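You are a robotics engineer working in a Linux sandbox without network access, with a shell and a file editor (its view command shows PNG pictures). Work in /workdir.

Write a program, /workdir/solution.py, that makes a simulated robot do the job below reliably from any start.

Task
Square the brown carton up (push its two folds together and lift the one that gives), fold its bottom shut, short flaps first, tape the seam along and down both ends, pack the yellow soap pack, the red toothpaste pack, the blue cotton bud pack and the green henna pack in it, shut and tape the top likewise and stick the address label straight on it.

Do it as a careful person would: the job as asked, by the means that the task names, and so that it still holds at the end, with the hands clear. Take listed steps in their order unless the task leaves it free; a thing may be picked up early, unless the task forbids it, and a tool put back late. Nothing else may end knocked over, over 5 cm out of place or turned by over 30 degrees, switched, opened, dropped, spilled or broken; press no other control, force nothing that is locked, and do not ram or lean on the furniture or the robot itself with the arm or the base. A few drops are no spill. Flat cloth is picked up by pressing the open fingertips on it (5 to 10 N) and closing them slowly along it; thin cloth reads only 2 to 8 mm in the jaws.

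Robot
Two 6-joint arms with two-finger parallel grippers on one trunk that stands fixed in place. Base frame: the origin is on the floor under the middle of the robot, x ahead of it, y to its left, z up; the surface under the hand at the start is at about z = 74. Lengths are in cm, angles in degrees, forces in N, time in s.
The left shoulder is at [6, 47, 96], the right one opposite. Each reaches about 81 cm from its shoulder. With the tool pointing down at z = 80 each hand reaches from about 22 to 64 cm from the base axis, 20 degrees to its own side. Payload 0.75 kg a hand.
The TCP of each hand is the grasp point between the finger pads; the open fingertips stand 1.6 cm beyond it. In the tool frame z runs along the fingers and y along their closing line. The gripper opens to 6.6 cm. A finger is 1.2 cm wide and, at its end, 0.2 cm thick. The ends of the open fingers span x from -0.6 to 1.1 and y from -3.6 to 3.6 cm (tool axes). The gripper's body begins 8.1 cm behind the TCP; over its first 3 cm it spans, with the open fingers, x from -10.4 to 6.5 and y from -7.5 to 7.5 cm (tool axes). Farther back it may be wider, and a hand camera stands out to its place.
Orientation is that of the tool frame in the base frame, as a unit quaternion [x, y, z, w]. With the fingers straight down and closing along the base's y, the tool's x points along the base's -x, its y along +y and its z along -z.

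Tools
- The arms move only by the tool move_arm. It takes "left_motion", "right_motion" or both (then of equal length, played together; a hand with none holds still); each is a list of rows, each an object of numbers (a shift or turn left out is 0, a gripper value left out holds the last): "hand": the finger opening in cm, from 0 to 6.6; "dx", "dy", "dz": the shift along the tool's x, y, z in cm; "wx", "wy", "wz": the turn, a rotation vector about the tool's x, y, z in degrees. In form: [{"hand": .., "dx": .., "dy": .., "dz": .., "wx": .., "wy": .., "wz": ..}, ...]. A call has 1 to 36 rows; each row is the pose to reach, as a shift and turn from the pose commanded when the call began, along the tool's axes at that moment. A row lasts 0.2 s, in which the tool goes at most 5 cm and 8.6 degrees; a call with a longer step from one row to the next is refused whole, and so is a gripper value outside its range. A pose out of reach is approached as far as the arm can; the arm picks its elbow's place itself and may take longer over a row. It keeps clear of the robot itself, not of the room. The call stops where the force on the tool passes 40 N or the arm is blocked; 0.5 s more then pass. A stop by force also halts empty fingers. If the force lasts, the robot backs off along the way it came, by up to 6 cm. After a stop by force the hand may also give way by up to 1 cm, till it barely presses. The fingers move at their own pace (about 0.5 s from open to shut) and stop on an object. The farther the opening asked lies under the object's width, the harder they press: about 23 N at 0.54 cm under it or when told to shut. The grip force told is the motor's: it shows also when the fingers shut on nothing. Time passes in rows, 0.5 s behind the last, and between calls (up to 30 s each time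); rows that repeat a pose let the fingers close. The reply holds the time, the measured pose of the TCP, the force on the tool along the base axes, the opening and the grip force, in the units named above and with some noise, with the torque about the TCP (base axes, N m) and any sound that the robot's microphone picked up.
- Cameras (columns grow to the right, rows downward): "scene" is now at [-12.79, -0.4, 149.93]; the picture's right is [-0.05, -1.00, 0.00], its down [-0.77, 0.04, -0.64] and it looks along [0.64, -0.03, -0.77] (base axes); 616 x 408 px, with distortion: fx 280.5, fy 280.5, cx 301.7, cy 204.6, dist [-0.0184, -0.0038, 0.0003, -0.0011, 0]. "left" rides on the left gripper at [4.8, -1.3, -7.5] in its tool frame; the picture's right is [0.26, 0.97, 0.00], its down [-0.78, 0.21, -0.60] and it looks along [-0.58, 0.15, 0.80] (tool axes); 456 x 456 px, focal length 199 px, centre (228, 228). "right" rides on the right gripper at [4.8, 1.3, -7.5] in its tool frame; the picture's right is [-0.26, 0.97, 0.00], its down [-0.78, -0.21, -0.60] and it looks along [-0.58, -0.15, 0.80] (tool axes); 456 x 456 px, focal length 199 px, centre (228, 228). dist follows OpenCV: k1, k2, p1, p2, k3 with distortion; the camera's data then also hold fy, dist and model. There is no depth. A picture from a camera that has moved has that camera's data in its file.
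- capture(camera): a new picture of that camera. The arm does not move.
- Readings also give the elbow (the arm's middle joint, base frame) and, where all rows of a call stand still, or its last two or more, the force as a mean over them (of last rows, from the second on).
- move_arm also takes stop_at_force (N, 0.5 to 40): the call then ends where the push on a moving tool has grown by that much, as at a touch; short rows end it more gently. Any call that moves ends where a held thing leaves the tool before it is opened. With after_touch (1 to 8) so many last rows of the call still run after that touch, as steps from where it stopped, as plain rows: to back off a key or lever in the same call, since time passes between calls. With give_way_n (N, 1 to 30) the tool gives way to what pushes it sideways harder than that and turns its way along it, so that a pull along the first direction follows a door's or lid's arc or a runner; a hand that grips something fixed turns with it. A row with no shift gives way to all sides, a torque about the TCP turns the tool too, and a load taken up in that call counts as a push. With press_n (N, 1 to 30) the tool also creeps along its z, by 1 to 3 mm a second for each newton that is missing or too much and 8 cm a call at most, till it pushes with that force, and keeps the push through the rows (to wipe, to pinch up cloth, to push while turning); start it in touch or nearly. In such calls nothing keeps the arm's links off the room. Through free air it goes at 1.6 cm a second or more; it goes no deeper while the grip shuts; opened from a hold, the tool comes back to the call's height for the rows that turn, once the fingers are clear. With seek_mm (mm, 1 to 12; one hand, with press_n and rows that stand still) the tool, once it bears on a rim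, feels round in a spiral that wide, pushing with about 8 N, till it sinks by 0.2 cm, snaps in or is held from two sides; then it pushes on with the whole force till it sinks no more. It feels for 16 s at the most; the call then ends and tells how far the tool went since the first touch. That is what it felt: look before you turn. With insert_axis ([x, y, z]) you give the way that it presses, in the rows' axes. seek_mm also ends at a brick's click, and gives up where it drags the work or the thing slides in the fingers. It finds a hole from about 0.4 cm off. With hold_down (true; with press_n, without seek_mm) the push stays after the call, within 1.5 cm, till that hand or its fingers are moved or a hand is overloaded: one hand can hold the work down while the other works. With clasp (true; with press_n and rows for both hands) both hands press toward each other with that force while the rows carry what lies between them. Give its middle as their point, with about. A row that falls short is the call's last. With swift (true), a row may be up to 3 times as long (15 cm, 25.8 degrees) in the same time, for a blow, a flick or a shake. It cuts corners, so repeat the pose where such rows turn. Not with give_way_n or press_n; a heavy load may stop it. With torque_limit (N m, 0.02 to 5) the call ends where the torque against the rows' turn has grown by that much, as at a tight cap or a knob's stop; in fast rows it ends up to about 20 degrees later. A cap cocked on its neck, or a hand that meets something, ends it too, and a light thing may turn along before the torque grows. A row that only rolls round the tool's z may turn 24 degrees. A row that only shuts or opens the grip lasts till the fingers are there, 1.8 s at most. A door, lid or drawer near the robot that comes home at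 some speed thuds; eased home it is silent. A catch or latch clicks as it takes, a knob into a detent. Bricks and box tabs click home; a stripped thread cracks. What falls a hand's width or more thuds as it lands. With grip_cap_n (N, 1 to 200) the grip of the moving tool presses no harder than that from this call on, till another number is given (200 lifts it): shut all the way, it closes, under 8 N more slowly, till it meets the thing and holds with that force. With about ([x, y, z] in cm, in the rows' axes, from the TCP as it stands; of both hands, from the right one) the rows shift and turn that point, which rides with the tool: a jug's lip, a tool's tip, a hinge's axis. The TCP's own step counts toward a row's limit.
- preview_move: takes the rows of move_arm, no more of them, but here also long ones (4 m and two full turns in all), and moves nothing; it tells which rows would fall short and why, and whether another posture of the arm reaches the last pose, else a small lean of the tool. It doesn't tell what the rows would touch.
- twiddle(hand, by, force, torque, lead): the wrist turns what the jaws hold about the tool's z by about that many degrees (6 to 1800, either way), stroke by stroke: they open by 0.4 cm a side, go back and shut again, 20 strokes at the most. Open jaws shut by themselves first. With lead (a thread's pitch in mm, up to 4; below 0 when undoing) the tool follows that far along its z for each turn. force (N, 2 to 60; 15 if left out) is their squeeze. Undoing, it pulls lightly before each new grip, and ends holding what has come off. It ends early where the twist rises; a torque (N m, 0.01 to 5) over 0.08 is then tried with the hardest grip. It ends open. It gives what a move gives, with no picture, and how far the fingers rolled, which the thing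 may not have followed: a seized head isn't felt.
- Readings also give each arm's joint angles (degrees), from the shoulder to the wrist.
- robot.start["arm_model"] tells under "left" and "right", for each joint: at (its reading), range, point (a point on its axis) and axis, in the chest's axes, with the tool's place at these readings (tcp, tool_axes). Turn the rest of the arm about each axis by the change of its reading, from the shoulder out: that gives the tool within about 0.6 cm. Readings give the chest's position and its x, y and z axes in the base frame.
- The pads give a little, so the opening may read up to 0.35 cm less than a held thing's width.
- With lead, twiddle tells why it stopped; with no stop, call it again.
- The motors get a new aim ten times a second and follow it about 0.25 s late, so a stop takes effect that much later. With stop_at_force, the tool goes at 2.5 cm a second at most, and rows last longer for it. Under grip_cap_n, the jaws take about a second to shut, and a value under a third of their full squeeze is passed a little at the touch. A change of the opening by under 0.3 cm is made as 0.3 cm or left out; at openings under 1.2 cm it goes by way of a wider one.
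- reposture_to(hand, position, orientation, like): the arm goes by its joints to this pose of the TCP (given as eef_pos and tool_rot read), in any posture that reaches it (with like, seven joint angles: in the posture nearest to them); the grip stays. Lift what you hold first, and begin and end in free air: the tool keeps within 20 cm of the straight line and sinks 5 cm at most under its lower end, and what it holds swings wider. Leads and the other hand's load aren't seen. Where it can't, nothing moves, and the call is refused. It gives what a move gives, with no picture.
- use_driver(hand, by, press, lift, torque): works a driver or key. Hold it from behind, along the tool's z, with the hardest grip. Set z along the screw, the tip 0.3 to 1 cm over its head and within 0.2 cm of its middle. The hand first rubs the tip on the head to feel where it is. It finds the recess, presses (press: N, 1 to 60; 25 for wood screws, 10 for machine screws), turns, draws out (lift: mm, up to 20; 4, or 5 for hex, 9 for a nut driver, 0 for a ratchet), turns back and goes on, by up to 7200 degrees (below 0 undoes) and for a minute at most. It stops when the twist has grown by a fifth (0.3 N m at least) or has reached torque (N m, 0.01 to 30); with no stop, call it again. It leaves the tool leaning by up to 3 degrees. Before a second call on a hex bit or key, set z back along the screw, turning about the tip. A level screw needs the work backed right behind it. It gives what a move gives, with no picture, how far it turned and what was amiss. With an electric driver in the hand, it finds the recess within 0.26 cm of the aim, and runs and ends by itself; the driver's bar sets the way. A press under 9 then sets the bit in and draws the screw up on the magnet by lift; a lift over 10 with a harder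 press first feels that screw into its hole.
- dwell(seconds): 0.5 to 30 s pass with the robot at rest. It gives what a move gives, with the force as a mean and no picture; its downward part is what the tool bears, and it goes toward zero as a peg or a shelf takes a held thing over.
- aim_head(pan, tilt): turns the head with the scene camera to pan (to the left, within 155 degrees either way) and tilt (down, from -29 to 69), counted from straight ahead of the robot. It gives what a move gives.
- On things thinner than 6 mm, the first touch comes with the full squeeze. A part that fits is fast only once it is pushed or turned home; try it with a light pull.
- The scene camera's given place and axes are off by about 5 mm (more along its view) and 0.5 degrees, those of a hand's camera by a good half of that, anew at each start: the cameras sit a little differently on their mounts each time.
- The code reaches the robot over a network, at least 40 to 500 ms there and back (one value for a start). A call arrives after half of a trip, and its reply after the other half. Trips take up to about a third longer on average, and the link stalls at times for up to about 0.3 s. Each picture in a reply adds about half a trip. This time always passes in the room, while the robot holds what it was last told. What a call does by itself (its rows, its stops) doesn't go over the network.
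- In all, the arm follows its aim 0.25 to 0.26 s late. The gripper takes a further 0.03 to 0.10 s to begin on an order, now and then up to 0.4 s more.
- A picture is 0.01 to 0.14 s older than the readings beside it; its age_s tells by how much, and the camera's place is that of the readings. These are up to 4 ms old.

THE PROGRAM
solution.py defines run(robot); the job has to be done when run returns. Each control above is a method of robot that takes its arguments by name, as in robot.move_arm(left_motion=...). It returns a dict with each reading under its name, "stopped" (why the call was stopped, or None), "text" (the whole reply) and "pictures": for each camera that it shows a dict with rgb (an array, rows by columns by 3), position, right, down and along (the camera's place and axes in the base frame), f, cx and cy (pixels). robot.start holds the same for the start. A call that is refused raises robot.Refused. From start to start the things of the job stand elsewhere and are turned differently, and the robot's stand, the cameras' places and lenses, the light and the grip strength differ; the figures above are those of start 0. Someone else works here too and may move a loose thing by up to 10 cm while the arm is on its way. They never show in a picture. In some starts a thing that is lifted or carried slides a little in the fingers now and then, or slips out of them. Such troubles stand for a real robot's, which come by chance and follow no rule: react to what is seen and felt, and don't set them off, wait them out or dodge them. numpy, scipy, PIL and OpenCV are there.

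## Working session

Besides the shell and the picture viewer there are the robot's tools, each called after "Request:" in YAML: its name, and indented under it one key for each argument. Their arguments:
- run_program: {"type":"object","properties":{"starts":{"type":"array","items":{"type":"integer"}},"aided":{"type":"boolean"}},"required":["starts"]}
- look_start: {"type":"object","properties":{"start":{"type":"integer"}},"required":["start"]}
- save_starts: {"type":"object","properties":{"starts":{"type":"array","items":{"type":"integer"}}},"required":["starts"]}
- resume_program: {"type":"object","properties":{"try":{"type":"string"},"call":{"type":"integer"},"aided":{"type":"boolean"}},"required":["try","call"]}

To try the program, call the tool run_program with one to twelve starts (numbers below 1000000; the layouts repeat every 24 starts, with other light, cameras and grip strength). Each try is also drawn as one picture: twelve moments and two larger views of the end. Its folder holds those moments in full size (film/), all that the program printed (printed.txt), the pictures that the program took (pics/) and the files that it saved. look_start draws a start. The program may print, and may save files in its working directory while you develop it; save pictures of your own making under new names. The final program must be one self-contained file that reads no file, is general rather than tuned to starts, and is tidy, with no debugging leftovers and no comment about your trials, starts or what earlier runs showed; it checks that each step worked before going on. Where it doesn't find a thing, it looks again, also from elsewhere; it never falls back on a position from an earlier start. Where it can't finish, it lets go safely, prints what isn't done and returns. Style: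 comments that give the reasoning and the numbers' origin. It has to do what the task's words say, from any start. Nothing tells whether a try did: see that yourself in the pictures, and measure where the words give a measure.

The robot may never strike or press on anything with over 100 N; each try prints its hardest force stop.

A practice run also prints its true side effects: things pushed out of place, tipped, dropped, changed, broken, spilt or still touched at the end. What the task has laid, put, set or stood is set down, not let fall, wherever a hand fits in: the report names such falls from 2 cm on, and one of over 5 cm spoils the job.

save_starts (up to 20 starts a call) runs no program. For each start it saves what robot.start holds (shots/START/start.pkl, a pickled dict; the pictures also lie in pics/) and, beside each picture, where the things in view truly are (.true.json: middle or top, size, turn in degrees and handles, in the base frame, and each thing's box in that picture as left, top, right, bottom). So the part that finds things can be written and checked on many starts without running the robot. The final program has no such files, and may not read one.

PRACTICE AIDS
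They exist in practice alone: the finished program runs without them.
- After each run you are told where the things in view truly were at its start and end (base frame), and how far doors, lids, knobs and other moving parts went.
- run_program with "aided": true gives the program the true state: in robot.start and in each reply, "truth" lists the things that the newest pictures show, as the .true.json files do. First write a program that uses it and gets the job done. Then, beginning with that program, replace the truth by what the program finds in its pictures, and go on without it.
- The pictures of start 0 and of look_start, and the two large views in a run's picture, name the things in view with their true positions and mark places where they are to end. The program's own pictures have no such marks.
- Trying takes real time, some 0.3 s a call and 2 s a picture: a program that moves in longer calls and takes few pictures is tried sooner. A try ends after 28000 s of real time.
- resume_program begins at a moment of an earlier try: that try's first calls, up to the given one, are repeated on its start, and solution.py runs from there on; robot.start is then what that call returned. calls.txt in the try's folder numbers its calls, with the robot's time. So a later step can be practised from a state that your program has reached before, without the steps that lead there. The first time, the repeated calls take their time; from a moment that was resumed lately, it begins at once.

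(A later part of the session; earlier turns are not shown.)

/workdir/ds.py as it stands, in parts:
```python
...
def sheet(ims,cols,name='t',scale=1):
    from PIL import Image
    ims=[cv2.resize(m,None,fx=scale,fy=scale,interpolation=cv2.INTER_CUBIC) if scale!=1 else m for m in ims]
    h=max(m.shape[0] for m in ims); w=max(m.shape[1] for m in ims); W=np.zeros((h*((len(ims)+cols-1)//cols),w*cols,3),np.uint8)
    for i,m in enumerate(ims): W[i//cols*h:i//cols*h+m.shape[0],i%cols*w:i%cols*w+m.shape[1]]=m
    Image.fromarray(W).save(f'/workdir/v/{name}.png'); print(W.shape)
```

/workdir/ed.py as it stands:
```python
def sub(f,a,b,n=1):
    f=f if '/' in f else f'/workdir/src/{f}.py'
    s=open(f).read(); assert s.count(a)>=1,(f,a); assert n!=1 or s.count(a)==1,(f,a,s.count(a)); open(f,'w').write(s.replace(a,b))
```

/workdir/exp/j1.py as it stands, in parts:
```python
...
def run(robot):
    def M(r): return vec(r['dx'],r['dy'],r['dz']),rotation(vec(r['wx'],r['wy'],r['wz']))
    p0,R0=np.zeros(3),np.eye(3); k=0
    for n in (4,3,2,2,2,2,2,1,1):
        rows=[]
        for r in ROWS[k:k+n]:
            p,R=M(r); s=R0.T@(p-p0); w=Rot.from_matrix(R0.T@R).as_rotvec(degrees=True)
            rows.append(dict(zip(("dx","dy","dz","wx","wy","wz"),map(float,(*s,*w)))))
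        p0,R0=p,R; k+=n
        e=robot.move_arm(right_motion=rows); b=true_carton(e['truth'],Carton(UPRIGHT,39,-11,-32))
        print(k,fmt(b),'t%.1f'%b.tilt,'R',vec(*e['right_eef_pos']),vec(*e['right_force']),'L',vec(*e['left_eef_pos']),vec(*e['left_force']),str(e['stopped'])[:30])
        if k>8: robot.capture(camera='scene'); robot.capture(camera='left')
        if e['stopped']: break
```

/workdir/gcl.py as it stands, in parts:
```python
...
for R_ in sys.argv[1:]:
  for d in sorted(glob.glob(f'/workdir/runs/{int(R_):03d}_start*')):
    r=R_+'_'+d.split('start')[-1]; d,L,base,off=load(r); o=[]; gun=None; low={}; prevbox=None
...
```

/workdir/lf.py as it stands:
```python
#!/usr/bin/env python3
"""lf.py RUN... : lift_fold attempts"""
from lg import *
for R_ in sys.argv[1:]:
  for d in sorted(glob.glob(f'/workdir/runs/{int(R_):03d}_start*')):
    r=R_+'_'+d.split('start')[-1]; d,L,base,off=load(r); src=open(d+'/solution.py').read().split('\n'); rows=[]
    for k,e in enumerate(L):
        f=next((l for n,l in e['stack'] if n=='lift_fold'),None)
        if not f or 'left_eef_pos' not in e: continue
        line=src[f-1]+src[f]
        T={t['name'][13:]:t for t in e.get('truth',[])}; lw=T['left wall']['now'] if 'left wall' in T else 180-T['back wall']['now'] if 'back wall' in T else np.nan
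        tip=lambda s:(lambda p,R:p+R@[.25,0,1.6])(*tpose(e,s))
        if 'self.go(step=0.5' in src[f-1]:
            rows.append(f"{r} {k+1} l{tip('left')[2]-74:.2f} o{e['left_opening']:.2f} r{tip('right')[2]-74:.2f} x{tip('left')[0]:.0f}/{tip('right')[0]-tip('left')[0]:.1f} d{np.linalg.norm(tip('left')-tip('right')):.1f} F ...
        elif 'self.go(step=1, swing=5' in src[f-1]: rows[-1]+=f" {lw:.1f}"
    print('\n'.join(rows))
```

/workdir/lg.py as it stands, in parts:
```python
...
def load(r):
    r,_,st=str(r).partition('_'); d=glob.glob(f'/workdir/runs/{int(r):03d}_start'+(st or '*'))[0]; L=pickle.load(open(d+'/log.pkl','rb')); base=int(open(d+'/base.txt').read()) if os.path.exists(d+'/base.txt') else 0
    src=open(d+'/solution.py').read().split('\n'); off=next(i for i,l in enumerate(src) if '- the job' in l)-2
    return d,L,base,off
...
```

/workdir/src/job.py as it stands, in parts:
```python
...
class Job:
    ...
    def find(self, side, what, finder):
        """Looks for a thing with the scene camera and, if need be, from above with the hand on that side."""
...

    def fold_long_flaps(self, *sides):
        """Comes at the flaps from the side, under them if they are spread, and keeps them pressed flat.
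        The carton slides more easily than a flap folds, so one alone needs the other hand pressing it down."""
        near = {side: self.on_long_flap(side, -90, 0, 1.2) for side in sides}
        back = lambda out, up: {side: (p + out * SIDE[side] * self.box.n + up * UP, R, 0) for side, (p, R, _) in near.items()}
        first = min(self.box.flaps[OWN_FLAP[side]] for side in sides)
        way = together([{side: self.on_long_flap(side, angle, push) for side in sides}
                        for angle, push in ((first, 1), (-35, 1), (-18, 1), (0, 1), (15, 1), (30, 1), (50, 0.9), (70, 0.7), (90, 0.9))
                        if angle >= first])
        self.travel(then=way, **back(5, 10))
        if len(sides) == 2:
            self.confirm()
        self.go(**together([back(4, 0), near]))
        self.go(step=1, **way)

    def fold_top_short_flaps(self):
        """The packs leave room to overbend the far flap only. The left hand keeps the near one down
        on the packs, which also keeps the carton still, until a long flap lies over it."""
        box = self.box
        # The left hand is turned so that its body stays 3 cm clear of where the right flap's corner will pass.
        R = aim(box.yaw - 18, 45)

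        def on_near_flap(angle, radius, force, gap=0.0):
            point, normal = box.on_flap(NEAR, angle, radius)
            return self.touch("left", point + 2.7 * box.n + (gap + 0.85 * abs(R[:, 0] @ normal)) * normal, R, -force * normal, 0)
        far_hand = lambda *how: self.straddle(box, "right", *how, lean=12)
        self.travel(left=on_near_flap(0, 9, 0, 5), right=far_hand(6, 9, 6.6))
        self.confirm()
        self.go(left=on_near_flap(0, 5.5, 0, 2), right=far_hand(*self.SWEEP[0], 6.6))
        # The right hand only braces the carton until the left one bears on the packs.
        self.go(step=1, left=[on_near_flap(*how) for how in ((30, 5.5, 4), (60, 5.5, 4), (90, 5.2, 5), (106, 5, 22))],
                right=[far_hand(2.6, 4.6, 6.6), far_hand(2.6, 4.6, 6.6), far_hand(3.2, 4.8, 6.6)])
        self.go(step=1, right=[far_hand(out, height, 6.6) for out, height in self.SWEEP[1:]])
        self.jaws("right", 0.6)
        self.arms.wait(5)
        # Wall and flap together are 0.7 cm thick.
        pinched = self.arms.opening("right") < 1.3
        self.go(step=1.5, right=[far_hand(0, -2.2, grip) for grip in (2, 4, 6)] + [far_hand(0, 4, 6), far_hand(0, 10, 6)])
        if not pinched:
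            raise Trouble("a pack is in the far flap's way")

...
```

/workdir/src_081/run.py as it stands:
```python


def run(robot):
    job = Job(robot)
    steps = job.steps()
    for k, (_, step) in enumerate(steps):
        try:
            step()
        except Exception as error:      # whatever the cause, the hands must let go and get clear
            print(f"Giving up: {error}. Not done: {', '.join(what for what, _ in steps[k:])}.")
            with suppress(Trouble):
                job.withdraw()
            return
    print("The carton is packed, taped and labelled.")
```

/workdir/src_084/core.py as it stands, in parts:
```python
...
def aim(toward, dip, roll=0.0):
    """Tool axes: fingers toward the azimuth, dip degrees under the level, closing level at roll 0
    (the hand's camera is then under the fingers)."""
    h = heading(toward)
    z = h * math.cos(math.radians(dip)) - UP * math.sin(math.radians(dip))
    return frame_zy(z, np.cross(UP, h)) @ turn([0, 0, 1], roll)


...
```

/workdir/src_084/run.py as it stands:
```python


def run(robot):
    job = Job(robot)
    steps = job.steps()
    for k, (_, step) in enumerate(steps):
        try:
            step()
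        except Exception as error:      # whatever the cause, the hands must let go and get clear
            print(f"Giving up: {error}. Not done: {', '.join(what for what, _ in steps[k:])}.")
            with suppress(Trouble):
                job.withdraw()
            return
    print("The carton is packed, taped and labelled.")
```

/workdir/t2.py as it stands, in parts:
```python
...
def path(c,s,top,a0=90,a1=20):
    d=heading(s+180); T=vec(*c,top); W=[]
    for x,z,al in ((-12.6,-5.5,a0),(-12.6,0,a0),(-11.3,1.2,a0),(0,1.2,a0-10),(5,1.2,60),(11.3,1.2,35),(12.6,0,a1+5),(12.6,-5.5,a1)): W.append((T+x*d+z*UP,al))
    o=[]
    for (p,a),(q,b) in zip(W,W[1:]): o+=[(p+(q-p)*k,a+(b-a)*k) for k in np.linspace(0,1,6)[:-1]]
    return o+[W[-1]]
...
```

View /workdir/v/t.png

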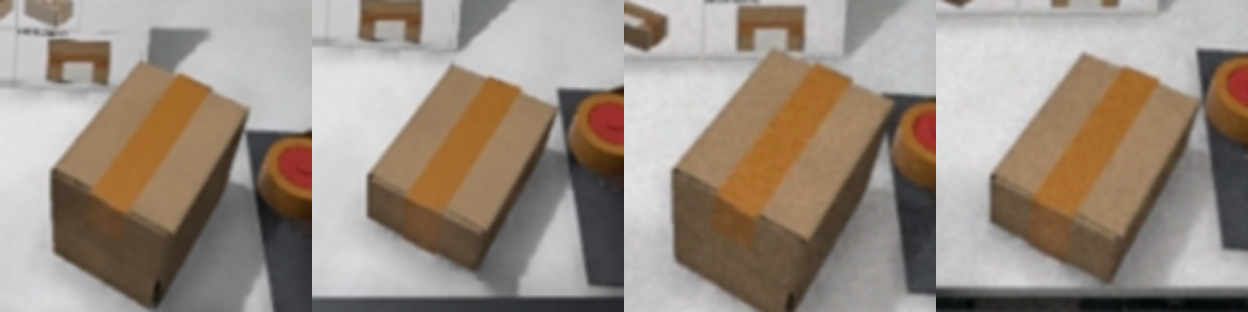

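```bash
cd /workdir && python3 lf.py 71 72 73 74 75 76 80 86 2>/dev/null | awk '{n=NF; r=substr($5,2); ok=($n>50)?"ok":"FAIL"; if($n=="nan")ok="?"; printf "%s %s %s %s %s %s|%s|%s\n", r, ok, $1, $3, $7, $10,$11,$13}' | sort -n | awk '{printf "%s%s", $0, (NR%2?"    ;    ":"\n")}'
```

```text
0.57 FAIL 71_12 l0.24 d37.7 2.0|2.0|2.0    ;    0.61 ok 71_13 l0.10 d37.4 5.4|9.0|12.4
0.67 ok 71_10 l0.16 d37.5 4.1|8.4|11.9    ;    0.68 FAIL 71_12 l0.28 d37.7 2.0|2.0|2.0
0.69 ok 71_16 l0.23 d37.4 4.7|8.6|23.6    ;    0.70 ok 71_0 l0.40 d37.5 5.7|9.2|11.1
0.73 ok 71_5 l0.19 d37.3 4.9|8.7|14.0    ;    0.75 ok 71_11 l0.15 d37.4 5.3|9.0|13.3
0.80 ok 71_9 l0.17 d37.6 4.4|8.8|13.6    ;    0.90 ok 71_12 l0.16 d37.7 5.4|9.7|25.1
1.26 FAIL 71_16 l0.43 d32.3 2.0|2.0|2.0    ;    
```

```bash
cd /workdir && for r in 71 72 73 74 75 76 80 86; do python3 lf.py $r 2>/dev/null; done | awk '{n=NF; r=substr($5,2); ok=($n>50)?"ok":"FAIL"; if($n=="nan")ok="?"; printf "%s %s %s %s %s %s\n", r, ok, $1, $3, $7, $9}' | sort -n | awk '{printf "%s%s", $0, (NR%3?"  ;  ":"\n")}'; python3 lf.py 73 2>&1 | tail -3
```

```text
0.57 FAIL 71_12 l0.24 d37.7 2.0  ;  0.61 ok 71_13 l0.10 d37.4 2.0  ;  0.67 ok 71_10 l0.16 d37.5 2.0
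0.68 FAIL 71_12 l0.28 d37.7 2.0  ;  0.69 ok 71_16 l0.23 d37.4 2.1  ;  0.70 ok 71_0 l0.40 d37.5 2.0
0.73 ok 71_5 l0.19 d37.3 2.0  ;  0.75 ok 71_11 l0.15 d37.4 2.0  ;  0.78 ok 74_32 l0.19 d37.6 2.1
0.78 ok 76_43 l0.03 d37.7 2.1  ;  0.79 ok 74_18 l0.05 d37.4 2.2  ;  0.79 ok 80_0 l0.35 d37.5 2.1
0.79 ok 80_2 l0.25 d37.5 2.2  ;  0.79 ok 80_30 l0.26 d37.2 2.1  ;  0.80 ok 71_9 l0.17 d37.6 2.0
0.80 ok 74_25 l0.13 d37.5 2.2  ;  0.80 ok 76_39 l0.16 d37.5 2.0  ;  0.81 ok 86_91 l0.15 d37.5 2.3
0.82 ok 74_39 l0.17 d37.5 2.1  ;  0.82 ok 76_27 l0.13 d37.3 2.1  ;  0.83 ok 73_11 l0.18 d37.4 2.1
0.83 ok 74_27 l0.07 d37.4 2.0  ;  0.83 ok 86_82 l0.20 d37.5 2.2  ;  0.83 ok 86_89 l0.26 d37.5 2.3
0.84 ok 76_32 l0.22 d37.6 2.2  ;  0.84 ok 80_7 l0.17 d37.3 2.2  ;  0.85 ok 73_0 l0.39 d37.5 2.2
0.85 ok 74_31 l0.39 d37.4 2.0  ;  0.85 ok 86_95 l0.12 d37.4 2.1  ;  0.87 ok 74_30 l0.11 d37.2 2.2
0.87 ok 86_87 l0.04 d37.4 2.2  ;  0.88 ok 73_19 l0.64 d37.6 2.1  ;  0.89 ok 73_17 l0.32 d37.5 2.2
0.89 ok 74_28 l0.19 d37.4 2.1  ;  0.89 ok 76_34 l0.22 d37.5 2.2  ;  0.90 ok 71_12 l0.16 d37.7 2.0
0.90 ok 73_12 l0.24 d37.7 2.0  ;  0.90 ok 86_72 l0.10 d37.6 2.5  ;  0.91 ok 74_26 l0.32 d37.5 2.4
0.91 ok 76_35 l0.43 d37.4 2.5  ;  0.91 ok 76_36 l0.35 d37.7 2.4  ;  0.91 ok 80_4 l0.20 d37.4 2.2
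0.91 ok 86_94 l0.17 d37.4 2.1  ;  0.92 ok 74_35 l0.38 d37.4 2.2  ;  0.92 ok 80_18 l0.06 d37.5 2.0
0.92 ok 86_99 l0.10 d37.6 2.1  ;  0.93 ok 76_33 l0.10 d37.5 2.3  ;  0.94 ok 76_37 l0.46 d37.5 2.2
0.95 ok 73_10 l0.23 d37.5 2.3  ;  0.95 ok 73_14 l0.21 d37.4 2.2  ;  0.95 ok 76_38 l0.19 d37.4 2.3
0.96 ok 74_40 l0.26 d37.6 2.1  ;  0.96 ok 80_16 l0.25 d37.5 2.1  ;  0.97 ok 76_29 l0.14 d37.3 2.1
0.98 ok 73_18 l0.01 d37.5 2.4  ;  0.98 ok 74_13 l0.13 d37.4 2.2  ;  0.98 ok 76_41 l0.18 d37.5 2.0
0.99 ok 73_13 l0.15 d37.4 2.4  ;  1.02 FAIL 86_91 l0.11 d37.6 2.0  ;  1.05 ok 80_1 l0.18 d37.6 2.1
1.26 FAIL 71_16 l0.43 d32.3 2.0  ;  1.49 FAIL 86_91 l0.22 d32.7 2.0  ;  73_17 61 l0.32 o0.18 r0.89 x33/-1.1 d37.5 F20/-18: 2.2 6.7 11.6 17.6 25.1 38.7 57.8 74.5
73_18 61 l0.01 o0.29 r0.98 x36/-0.3 d37.5 F14/-17: 2.4 6.0 10.4 14.7 14.8 37.6 55.7 73.3
73_19 63 l0.64 o0.31 r0.88 x37/-0.7 d37.6 F17/-18: 2.1 5.6 9.9 16.1 22.5 38.1 55.0 73.1
```

```bash
cd /workdir && python3 - <<'E'
from ed import sub
sub('job','(0.8, 0.92, 0.7)[attempt % 3]','(0.76, 0.68, 0.88)[attempt % 3]')
sub('job','''        is at that height. The right crease is 0.9 cm up, and the right hand is set to it by its readings."""''',
'''        is at that height. The right hand is set by its readings: its fingertip catches the crease between
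        0.7 and 1 cm up, and stays about 0.1 cm above its aim."""''')
E
awk '$1>=296 && $1<=385 {printf "%s:%.1f%s ", $1, $2-p, substr($4,1,1)} {p=$2}' runs/084_start72/calls.txt; echo; ls runs/084_start72/pics/*scene.png | tail -26 | sed 's/.*\///; s/_scene.png//' | tr '\n' ' '; grep -c capture runs/084_start72/calls.txt
```

```text
296:2.8m 297:3.0m 298:0.3c 299:3.6m 300:1.7r 301:1.5r 302:2.0m 303:0.3c 304:2.6m 305:2.2m 306:3.4m 307:2.6m 308:2.2m 309:2.8m 310:1.6r 311:1.6r 312:2.6m 313:0.2c 314:6.0m 315:0.3c 316:1.6m 317:4.4m 318:3.0m 319:1.8m 320:5.8d 321:3.7m 322:3.0m 323:1.7r 324:1.8m 325:2.2m 326:4.3m 327:0.9m 328:1.4m 329:2.4m 330:4.4m 331:1.4m 332:1.9m 333:1.7m 334:1.8r 335:2.6m 336:0.3c 337:16.4m 338:1.6r 339:1.6r 340:2.3m 341:0.2c 342:2.5m 343:2.1m 344:2.8m 345:2.6m 346:2.3m 347:2.9m 348:1.6r 349:1.6r 350:2.6m 351:0.3c 352:3.8m 353:1.6r 354:4.3m 355:0.3c 356:6.1m 357:3.1m 358:4.0m 359:1.7r 360:3.2m 361:0.2c 362:18.8m 363:0.2c 364:1.6m 365:4.6m 366:3.0m 367:1.8m 368:1.4m 369:1.5m 370:1.4m 371:1.2m 372:5.8d 373:3.7m 374:3.2m 375:1.7r 376:2.0m 377:2.3m 378:5.0m 379:1.1m 380:4.4m 381:1.4m 382:1.6r 383:2.2m 384:2.2m 385:5.6m 
284 295 297 307 318 320 330 335 345 347 369 374 384 388 394 396 427 429 431 432 481 485 495 496 507 520 100
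```

```bash
cd /workdir && python3 - <<'E'
import glob,cv2,numpy as np
from ds import sheet
calls=[l.split() for l in open('runs/084_start72/calls.txt')]
caps=[int(c[0]) for c in calls if c[3]=='capture']
pics=sorted(p for p in glob.glob('runs/084_start72/pics/*.png') if '/000_' not in p)
print(len(caps),len(pics))
m=dict(zip(caps[::-1],pics[::-1])); ims=[]
for n in (313,315,336,361):
    print(n,m[n]); im=cv2.imread(m[n])[...,::-1]; ims.append(cv2.resize(im[130:310,250:430],None,fx=1.8,fy=1.8,interpolation=cv2.INTER_CUBIC))
sheet(ims,4,'t')
E
cat > /tmp/fl.py <<'E'
import sys; sys.path.insert(0,'/workdir')
from lg import *
for R_ in sys.argv[1:]:
  for d in sorted(glob.glob(f'/workdir/runs/{int(R_):03d}_start*')):
    r=R_+'_'+d.split('start')[-1]; d,L,base,off=load(r); ks=[k for k,e in enumerate(L) if any(n=='fold_top_short_flaps' for n,_ in e['stack'])]
    if not ks: continue
    o=''
    for e in L[ks[-1]:ks[-1]+8]:
        if 'right_force' not in e: continue
        T={t['name'][13:]:t.get('now') for t in e.get('truth',[])}
        if any(n=='fold_long_flaps' for n,_ in e['stack']) or e is L[ks[-1]]: o=o[:o.find('|')+1]+f" near{T.get('right top flap')} far{T.get('left top flap')} rl{T.get('front top flap')} F{np.linalg.norm(e['right_force']):.0f} n{len(e['args'].get('right_motion',[]))} |"
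    print(r,o)
E
python3 /tmp/fl.py 80 86
```

```text
100 100
313 runs/084_start72/pics/345_scene.png
315 runs/084_start72/pics/347_scene.png
336 runs/084_start72/pics/369_scene.png
361 runs/084_start72/pics/394_scene.png
(324, 1296, 3)
80_0  near104.0 far103.7 rl-49.9 F8 n12 | near104.0 far103.7 rl91.1 F12 n22 |
80_1  near104.0 far100.8 rl-50.2 F8 n12 | near104.1 far100.8 rl90.8 F16 n22 |
80_16  near103.9 far99.8 rlNone F7 n12 | near104.1 far99.8 rl90.6 F10 n21 |
80_18  near104.0 far104.4 rl-48.9 F7 n12 | near104.0 far104.6 rl91.2 F15 n22 |
80_2  near103.9 far104.3 rl-49.7 F8 n13 | near103.9 far104.3 rl91.0 F15 n21 |
80_30  near104.0 far101.2 rl-47.6 F7 n12 | near103.9 far101.2 rl90.6 F5 n22 |
80_4  near104.1 far98.9 rl-49.5 F8 n12 | near104.1 far98.9 rl90.8 F13 n21 |
80_7  near103.9 far99.5 rl-49.8 F8 n12 | near103.9 far102.6 rl91.2 F18 n22 |
86_72  near104.0 far103.0 rl-48.8 F7 n13 | near104.0 far103.0 rl90.8 F15 n21 |
86_82  near103.9 far98.4 rl-47.8 F7 n12 | near104.0 far98.6 rl90.9 F13 n21 |
86_87  near104.0 far103.0 rl-48.0 F6 n12 | near104.1 far103.0 rl90.8 F13 n21 |
86_89  near104.0 far104.4 rl-49.3 F6 n12 | near104.0 far104.4 rl90.7 F12 n22 |
86_91  near103.8 far104.3 rl-49.2 F8 n13 | near103.9 far104.3 rl90.9 F12 n21 |
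86_94  near103.9 far104.9 rl-49.9 F8 n13 | near104.0 far104.9 rl91.1 F12 n22 |
86_95  near103.8 far104.5 rl-49.4 F7 n12 | near103.9 far104.4 rl91.0 F10 n21 |
86_99  near103.9 far104.4 rl-50.1 F7 n12 | near104.0 far104.4 rl90.9 F19 n22 |
```

View /workdir/v/t.png

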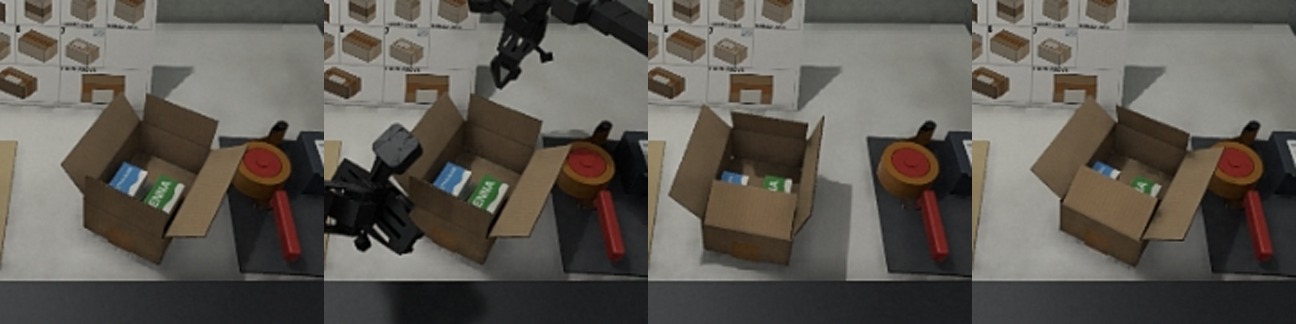

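```bash
cd /workdir && ls && wc -l src/*.py && cat fin.sh mk.sh
```

```text
__pycache__
an1.py
an2.py
an3.py
an4.py
an5.py
b.sh
c1.py
cal.py
dry.py
dry2.py
ds.py
ed.py
el.py
ev.py
exp
fin.sh
fr.py
gcl.py
gf.py
gl.py
gs.py
lay.py
lb.py
lf.py
lg.py
m.py
mk.sh
mv.py
mv2.py
pics
pk.py
pk2.py
pk3.py
pk4.py
rc.py
rs.py
runs
shots
solution.py
src
src_068
src_073
src_075
src_076
src_081
src_084
st.py
start0
t1.py
t2.py
t3.py
t4.py
t5.py
v
   306 src/core.py
    71 src/dbg.py
   148 src/dev.py
   489 src/eyes.py
     8 src/head.py
   940 src/job.py
    98 src/model.py
    14 src/run.py
  2074 total
#!/bin/bash
cd /workdir; cat src/head.py src/core.py src/model.py src/eyes.py src/job.py src/run.py > solution.py; python3 -m py_compile solution.py
#!/bin/bash
# mk.sh [see|verb] [RUN STAGE] [LAST] : builds solution.py for development
cd /workdir; M=$1
python3 - "$@" <<'P' > exp/_cfg.py
import sys,glob,pickle,os
a=sys.argv[1:]
if a[0]=='verb': print('VERB=True')
if len(a)>2 and a[1]!='-':
    r,_,st=a[1].partition('_'); d=glob.glob(f'runs/{int(r):03d}_start'+(st or '*'))[0]; L=pickle.load(open(d+'/log.pkl','rb')); base=int(open(d+'/base.txt').read()) if os.path.exists(d+'/base.txt') else 0
    k,e=next((k,e) for k,e in enumerate(L) if e.get('memo') and e['memo'][0]==int(a[2]))
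    print(f"STATE={e['memo'][1]!r}\nBASE={base+k+1}\nFIRST={a[2]}"); print('resume',d,base+k+1,file=sys.stderr)
if len(a)>3: print(f'LAST={a[3]}')
P
E=src/eyes.py; [ -f $E ] || E=
cat src/core.py src/model.py $E src/job.py src/dev.py exp/_cfg.py $EXTRA > solution.py; python3 -m py_compile solution.py
```

```bash
cd /workdir && grep -n "^def \|^class \|    def " src/job.py src/run.py src/core.py
```

```text
src/job.py:17:def crease_torque(angle, rest):
src/job.py:22:def together(steps):
src/job.py:27:def within_reach(side, points, R, axis, most=45, spare=3.0):
src/job.py:29:    def to_spare(deg):
src/job.py:37:def upturned_heading(yaw, poses):
src/job.py:44:def pencil_grip(centre, yaw):
src/job.py:51:def gun_axes(along, pitch):
src/job.py:58:class Job:
src/job.py:59:    def __init__(self, robot):
src/job.py:68:    def touch(self, side, point, R, force=NO_FORCE, grip=None, at=TIP):
src/job.py:76:    def where(self, side, at=TIP):
src/job.py:80:    def go(self, **how):
src/job.py:85:    def travel(self, **how):
src/job.py:90:    def shifted(self, side, by, grip=None):
src/job.py:93:    def off(self, side, *moves, grip=None):
src/job.py:98:    def settle(self, side, within=0.15):
src/job.py:105:    def jaws(self, side, opening, rows=3):
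src/job.py:108:    def park(self, *sides):
src/job.py:111:    def look(self, expected=None, *loose):
src/job.py:118:    def point_camera(self, side, point, toward, dip, roll, distance):
src/job.py:126:    def find(self, side, what, finder):
src/job.py:140:    def approach(self, side, what, finder, hand):
src/job.py:158:    def confirm(self):
src/job.py:163:    def attempts(self, what, done, step, tries=3):
src/job.py:177:    def withdraw(self):
src/job.py:185:    def clear_hands(self):
src/job.py:215:    def calibrate(self):
src/job.py:230:    def survey(self):
src/job.py:260:    def square_up(self):
src/job.py:261:        def step(attempt):
src/job.py:270:    def slide_flat(self):
src/job.py:272:        def hands(box, height, force, lead=NO_FORCE):
src/job.py:296:    def lift_fold(self, attempt):
src/job.py:338:    def overbend(self):
src/job.py:346:        def fold(angle, shift):
src/job.py:350:        def stop(shift, dip, gap=0.0, height=0.7, force=0):
src/job.py:353:        def groove(angle, shift, dip, push, press):
src/job.py:385:    def stand_up(self):
src/job.py:388:        def step(attempt):
src/job.py:391:            def hands(k, force, gap=0.0, lift=0.0):
src/job.py:415:    def straddle(self, box, side, out, height, grip, lean=0):
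src/job.py:425:    def fold_bottom_short_flaps(self):
src/job.py:428:        def step(attempt):
src/job.py:443:    def shift_to(self, place):
src/job.py:446:        def step(attempt):
src/job.py:452:            def hands(k, force, gap=0.0, lift=0.0):
src/job.py:472:    def on_long_flap(self, side, angle, push=1.0, gap=0.0):
src/job.py:487:    def fold_long_flaps(self, *sides):
src/job.py:502:    def fold_top_short_flaps(self):
src/job.py:509:        def on_near_flap(angle, radius, force, gap=0.0):
src/job.py:528:    def shut(self):
src/job.py:530:        def step(attempt):
src/job.py:553:    def hold_flaps(self, press):
src/job.py:557:        def hand(aside, lift, force, grip):
src/job.py:568:    def lay_gun_ready(self):
src/job.py:572:        def hand(centre, yaw, height, grip):
src/job.py:588:    def take_gun(self):
src/job.py:591:        def hand(place, height):
src/job.py:613:    def sight_gun(self):
src/job.py:619:    def twist(self, force):
src/job.py:624:    def with_gun(self, point, axes, force=NO_FORCE):
src/job.py:628:    def put_gun_back(self):
src/job.py:629:        def lying(yaw, height):
src/job.py:636:        def over_home(height):
src/job.py:653:    def roller_at(self, along, height, pitch, force=NO_FORCE):
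src/job.py:658:    def follow_gun(self, force):
src/job.py:664:    def tape_far_wall(self):
src/job.py:688:    def tape_near_wall(self):
src/job.py:702:    def lay_strip(self, press):
src/job.py:726:    def tape(self):
src/job.py:727:        def step(attempt):
src/job.py:744:    def turn_over(self):
src/job.py:746:        def step(attempt):
src/job.py:749:            def hands(k, force, gap=0.0, lift=0.0):
src/job.py:772:    def spread_long_flaps(self):
src/job.py:774:        def step(attempt):
src/job.py:777:            def hands(angle, radius, gap, push=0.0):
src/job.py:796:    def take_pack(self, name):
src/job.py:797:        def hand(place, height):
src/job.py:816:    def put_pack_back(self):
src/job.py:824:    def pack(self, name, aside, floor):
src/job.py:827:        def step(attempt):
src/job.py:854:        def look_inside():
src/job.py:863:    def fill(self):
src/job.py:870:    def take_label(self):
src/job.py:872:        def hand(before, height, grip):
src/job.py:891:    def label(self):
src/job.py:894:        def step(attempt):
src/job.py:931:    def steps(self):
src/run.py:3:def run(robot):
src/core.py:15:def vec(*a):
src/core.py:19:def unit(v):
src/core.py:24:def sin(deg):
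src/core.py:28:def cos(deg):
src/core.py:32:def wrap(deg, period=360):
src/core.py:36:def level(v):
src/core.py:40:def turn(axis, deg):
src/core.py:44:def rotation(degrees):
src/core.py:49:def heading(deg):
src/core.py:53:def frame_zy(z, y):
src/core.py:60:def aim(toward, dip, roll=0.0):
src/core.py:68:def angle_between(Ra, Rb):
src/core.py:78:def arm_postures(side, p, R):
src/core.py:95:def posture(side, p, R, near=None, margin=0.0):
src/core.py:104:def leeway(side, poses):
src/core.py:112:def ease(side, poses):
src/core.py:118:def posture_for(side, poses, near):
src/core.py:124:class Trouble(Exception):
src/core.py:128:class OutOfReach(Trouble):
src/core.py:132:class Arms:
src/core.py:139:    def __init__(self, robot):
src/core.py:150:    def call(self, control, **arguments):
src/core.py:156:    def reading(self, side):
src/core.py:159:    def pose(self, side):
src/core.py:162:    def correct(self, side, offset):
src/core.py:166:    def joints(self, side):
src/core.py:169:    def opening(self, side):
src/core.py:172:    def angles(self, side, pose, near=None):
src/core.py:175:    def lead(self, side, q0, q1):
src/core.py:180:    def trim(self, side):
src/core.py:185:    def play(self, paths, **options):
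src/core.py:224:    def travel(self, then={}, **goals):
src/core.py:255:    def repost(self, side, q):
src/core.py:261:    def go(self, step=3.0, swing=6.5, hold=0, options={}, **goals):
src/core.py:280:    def wait(self, seconds):
src/core.py:283:    def picture(self, camera):
src/core.py:287:def arm_chain(side, q):
src/core.py:303:def jacobian(side, q):
```

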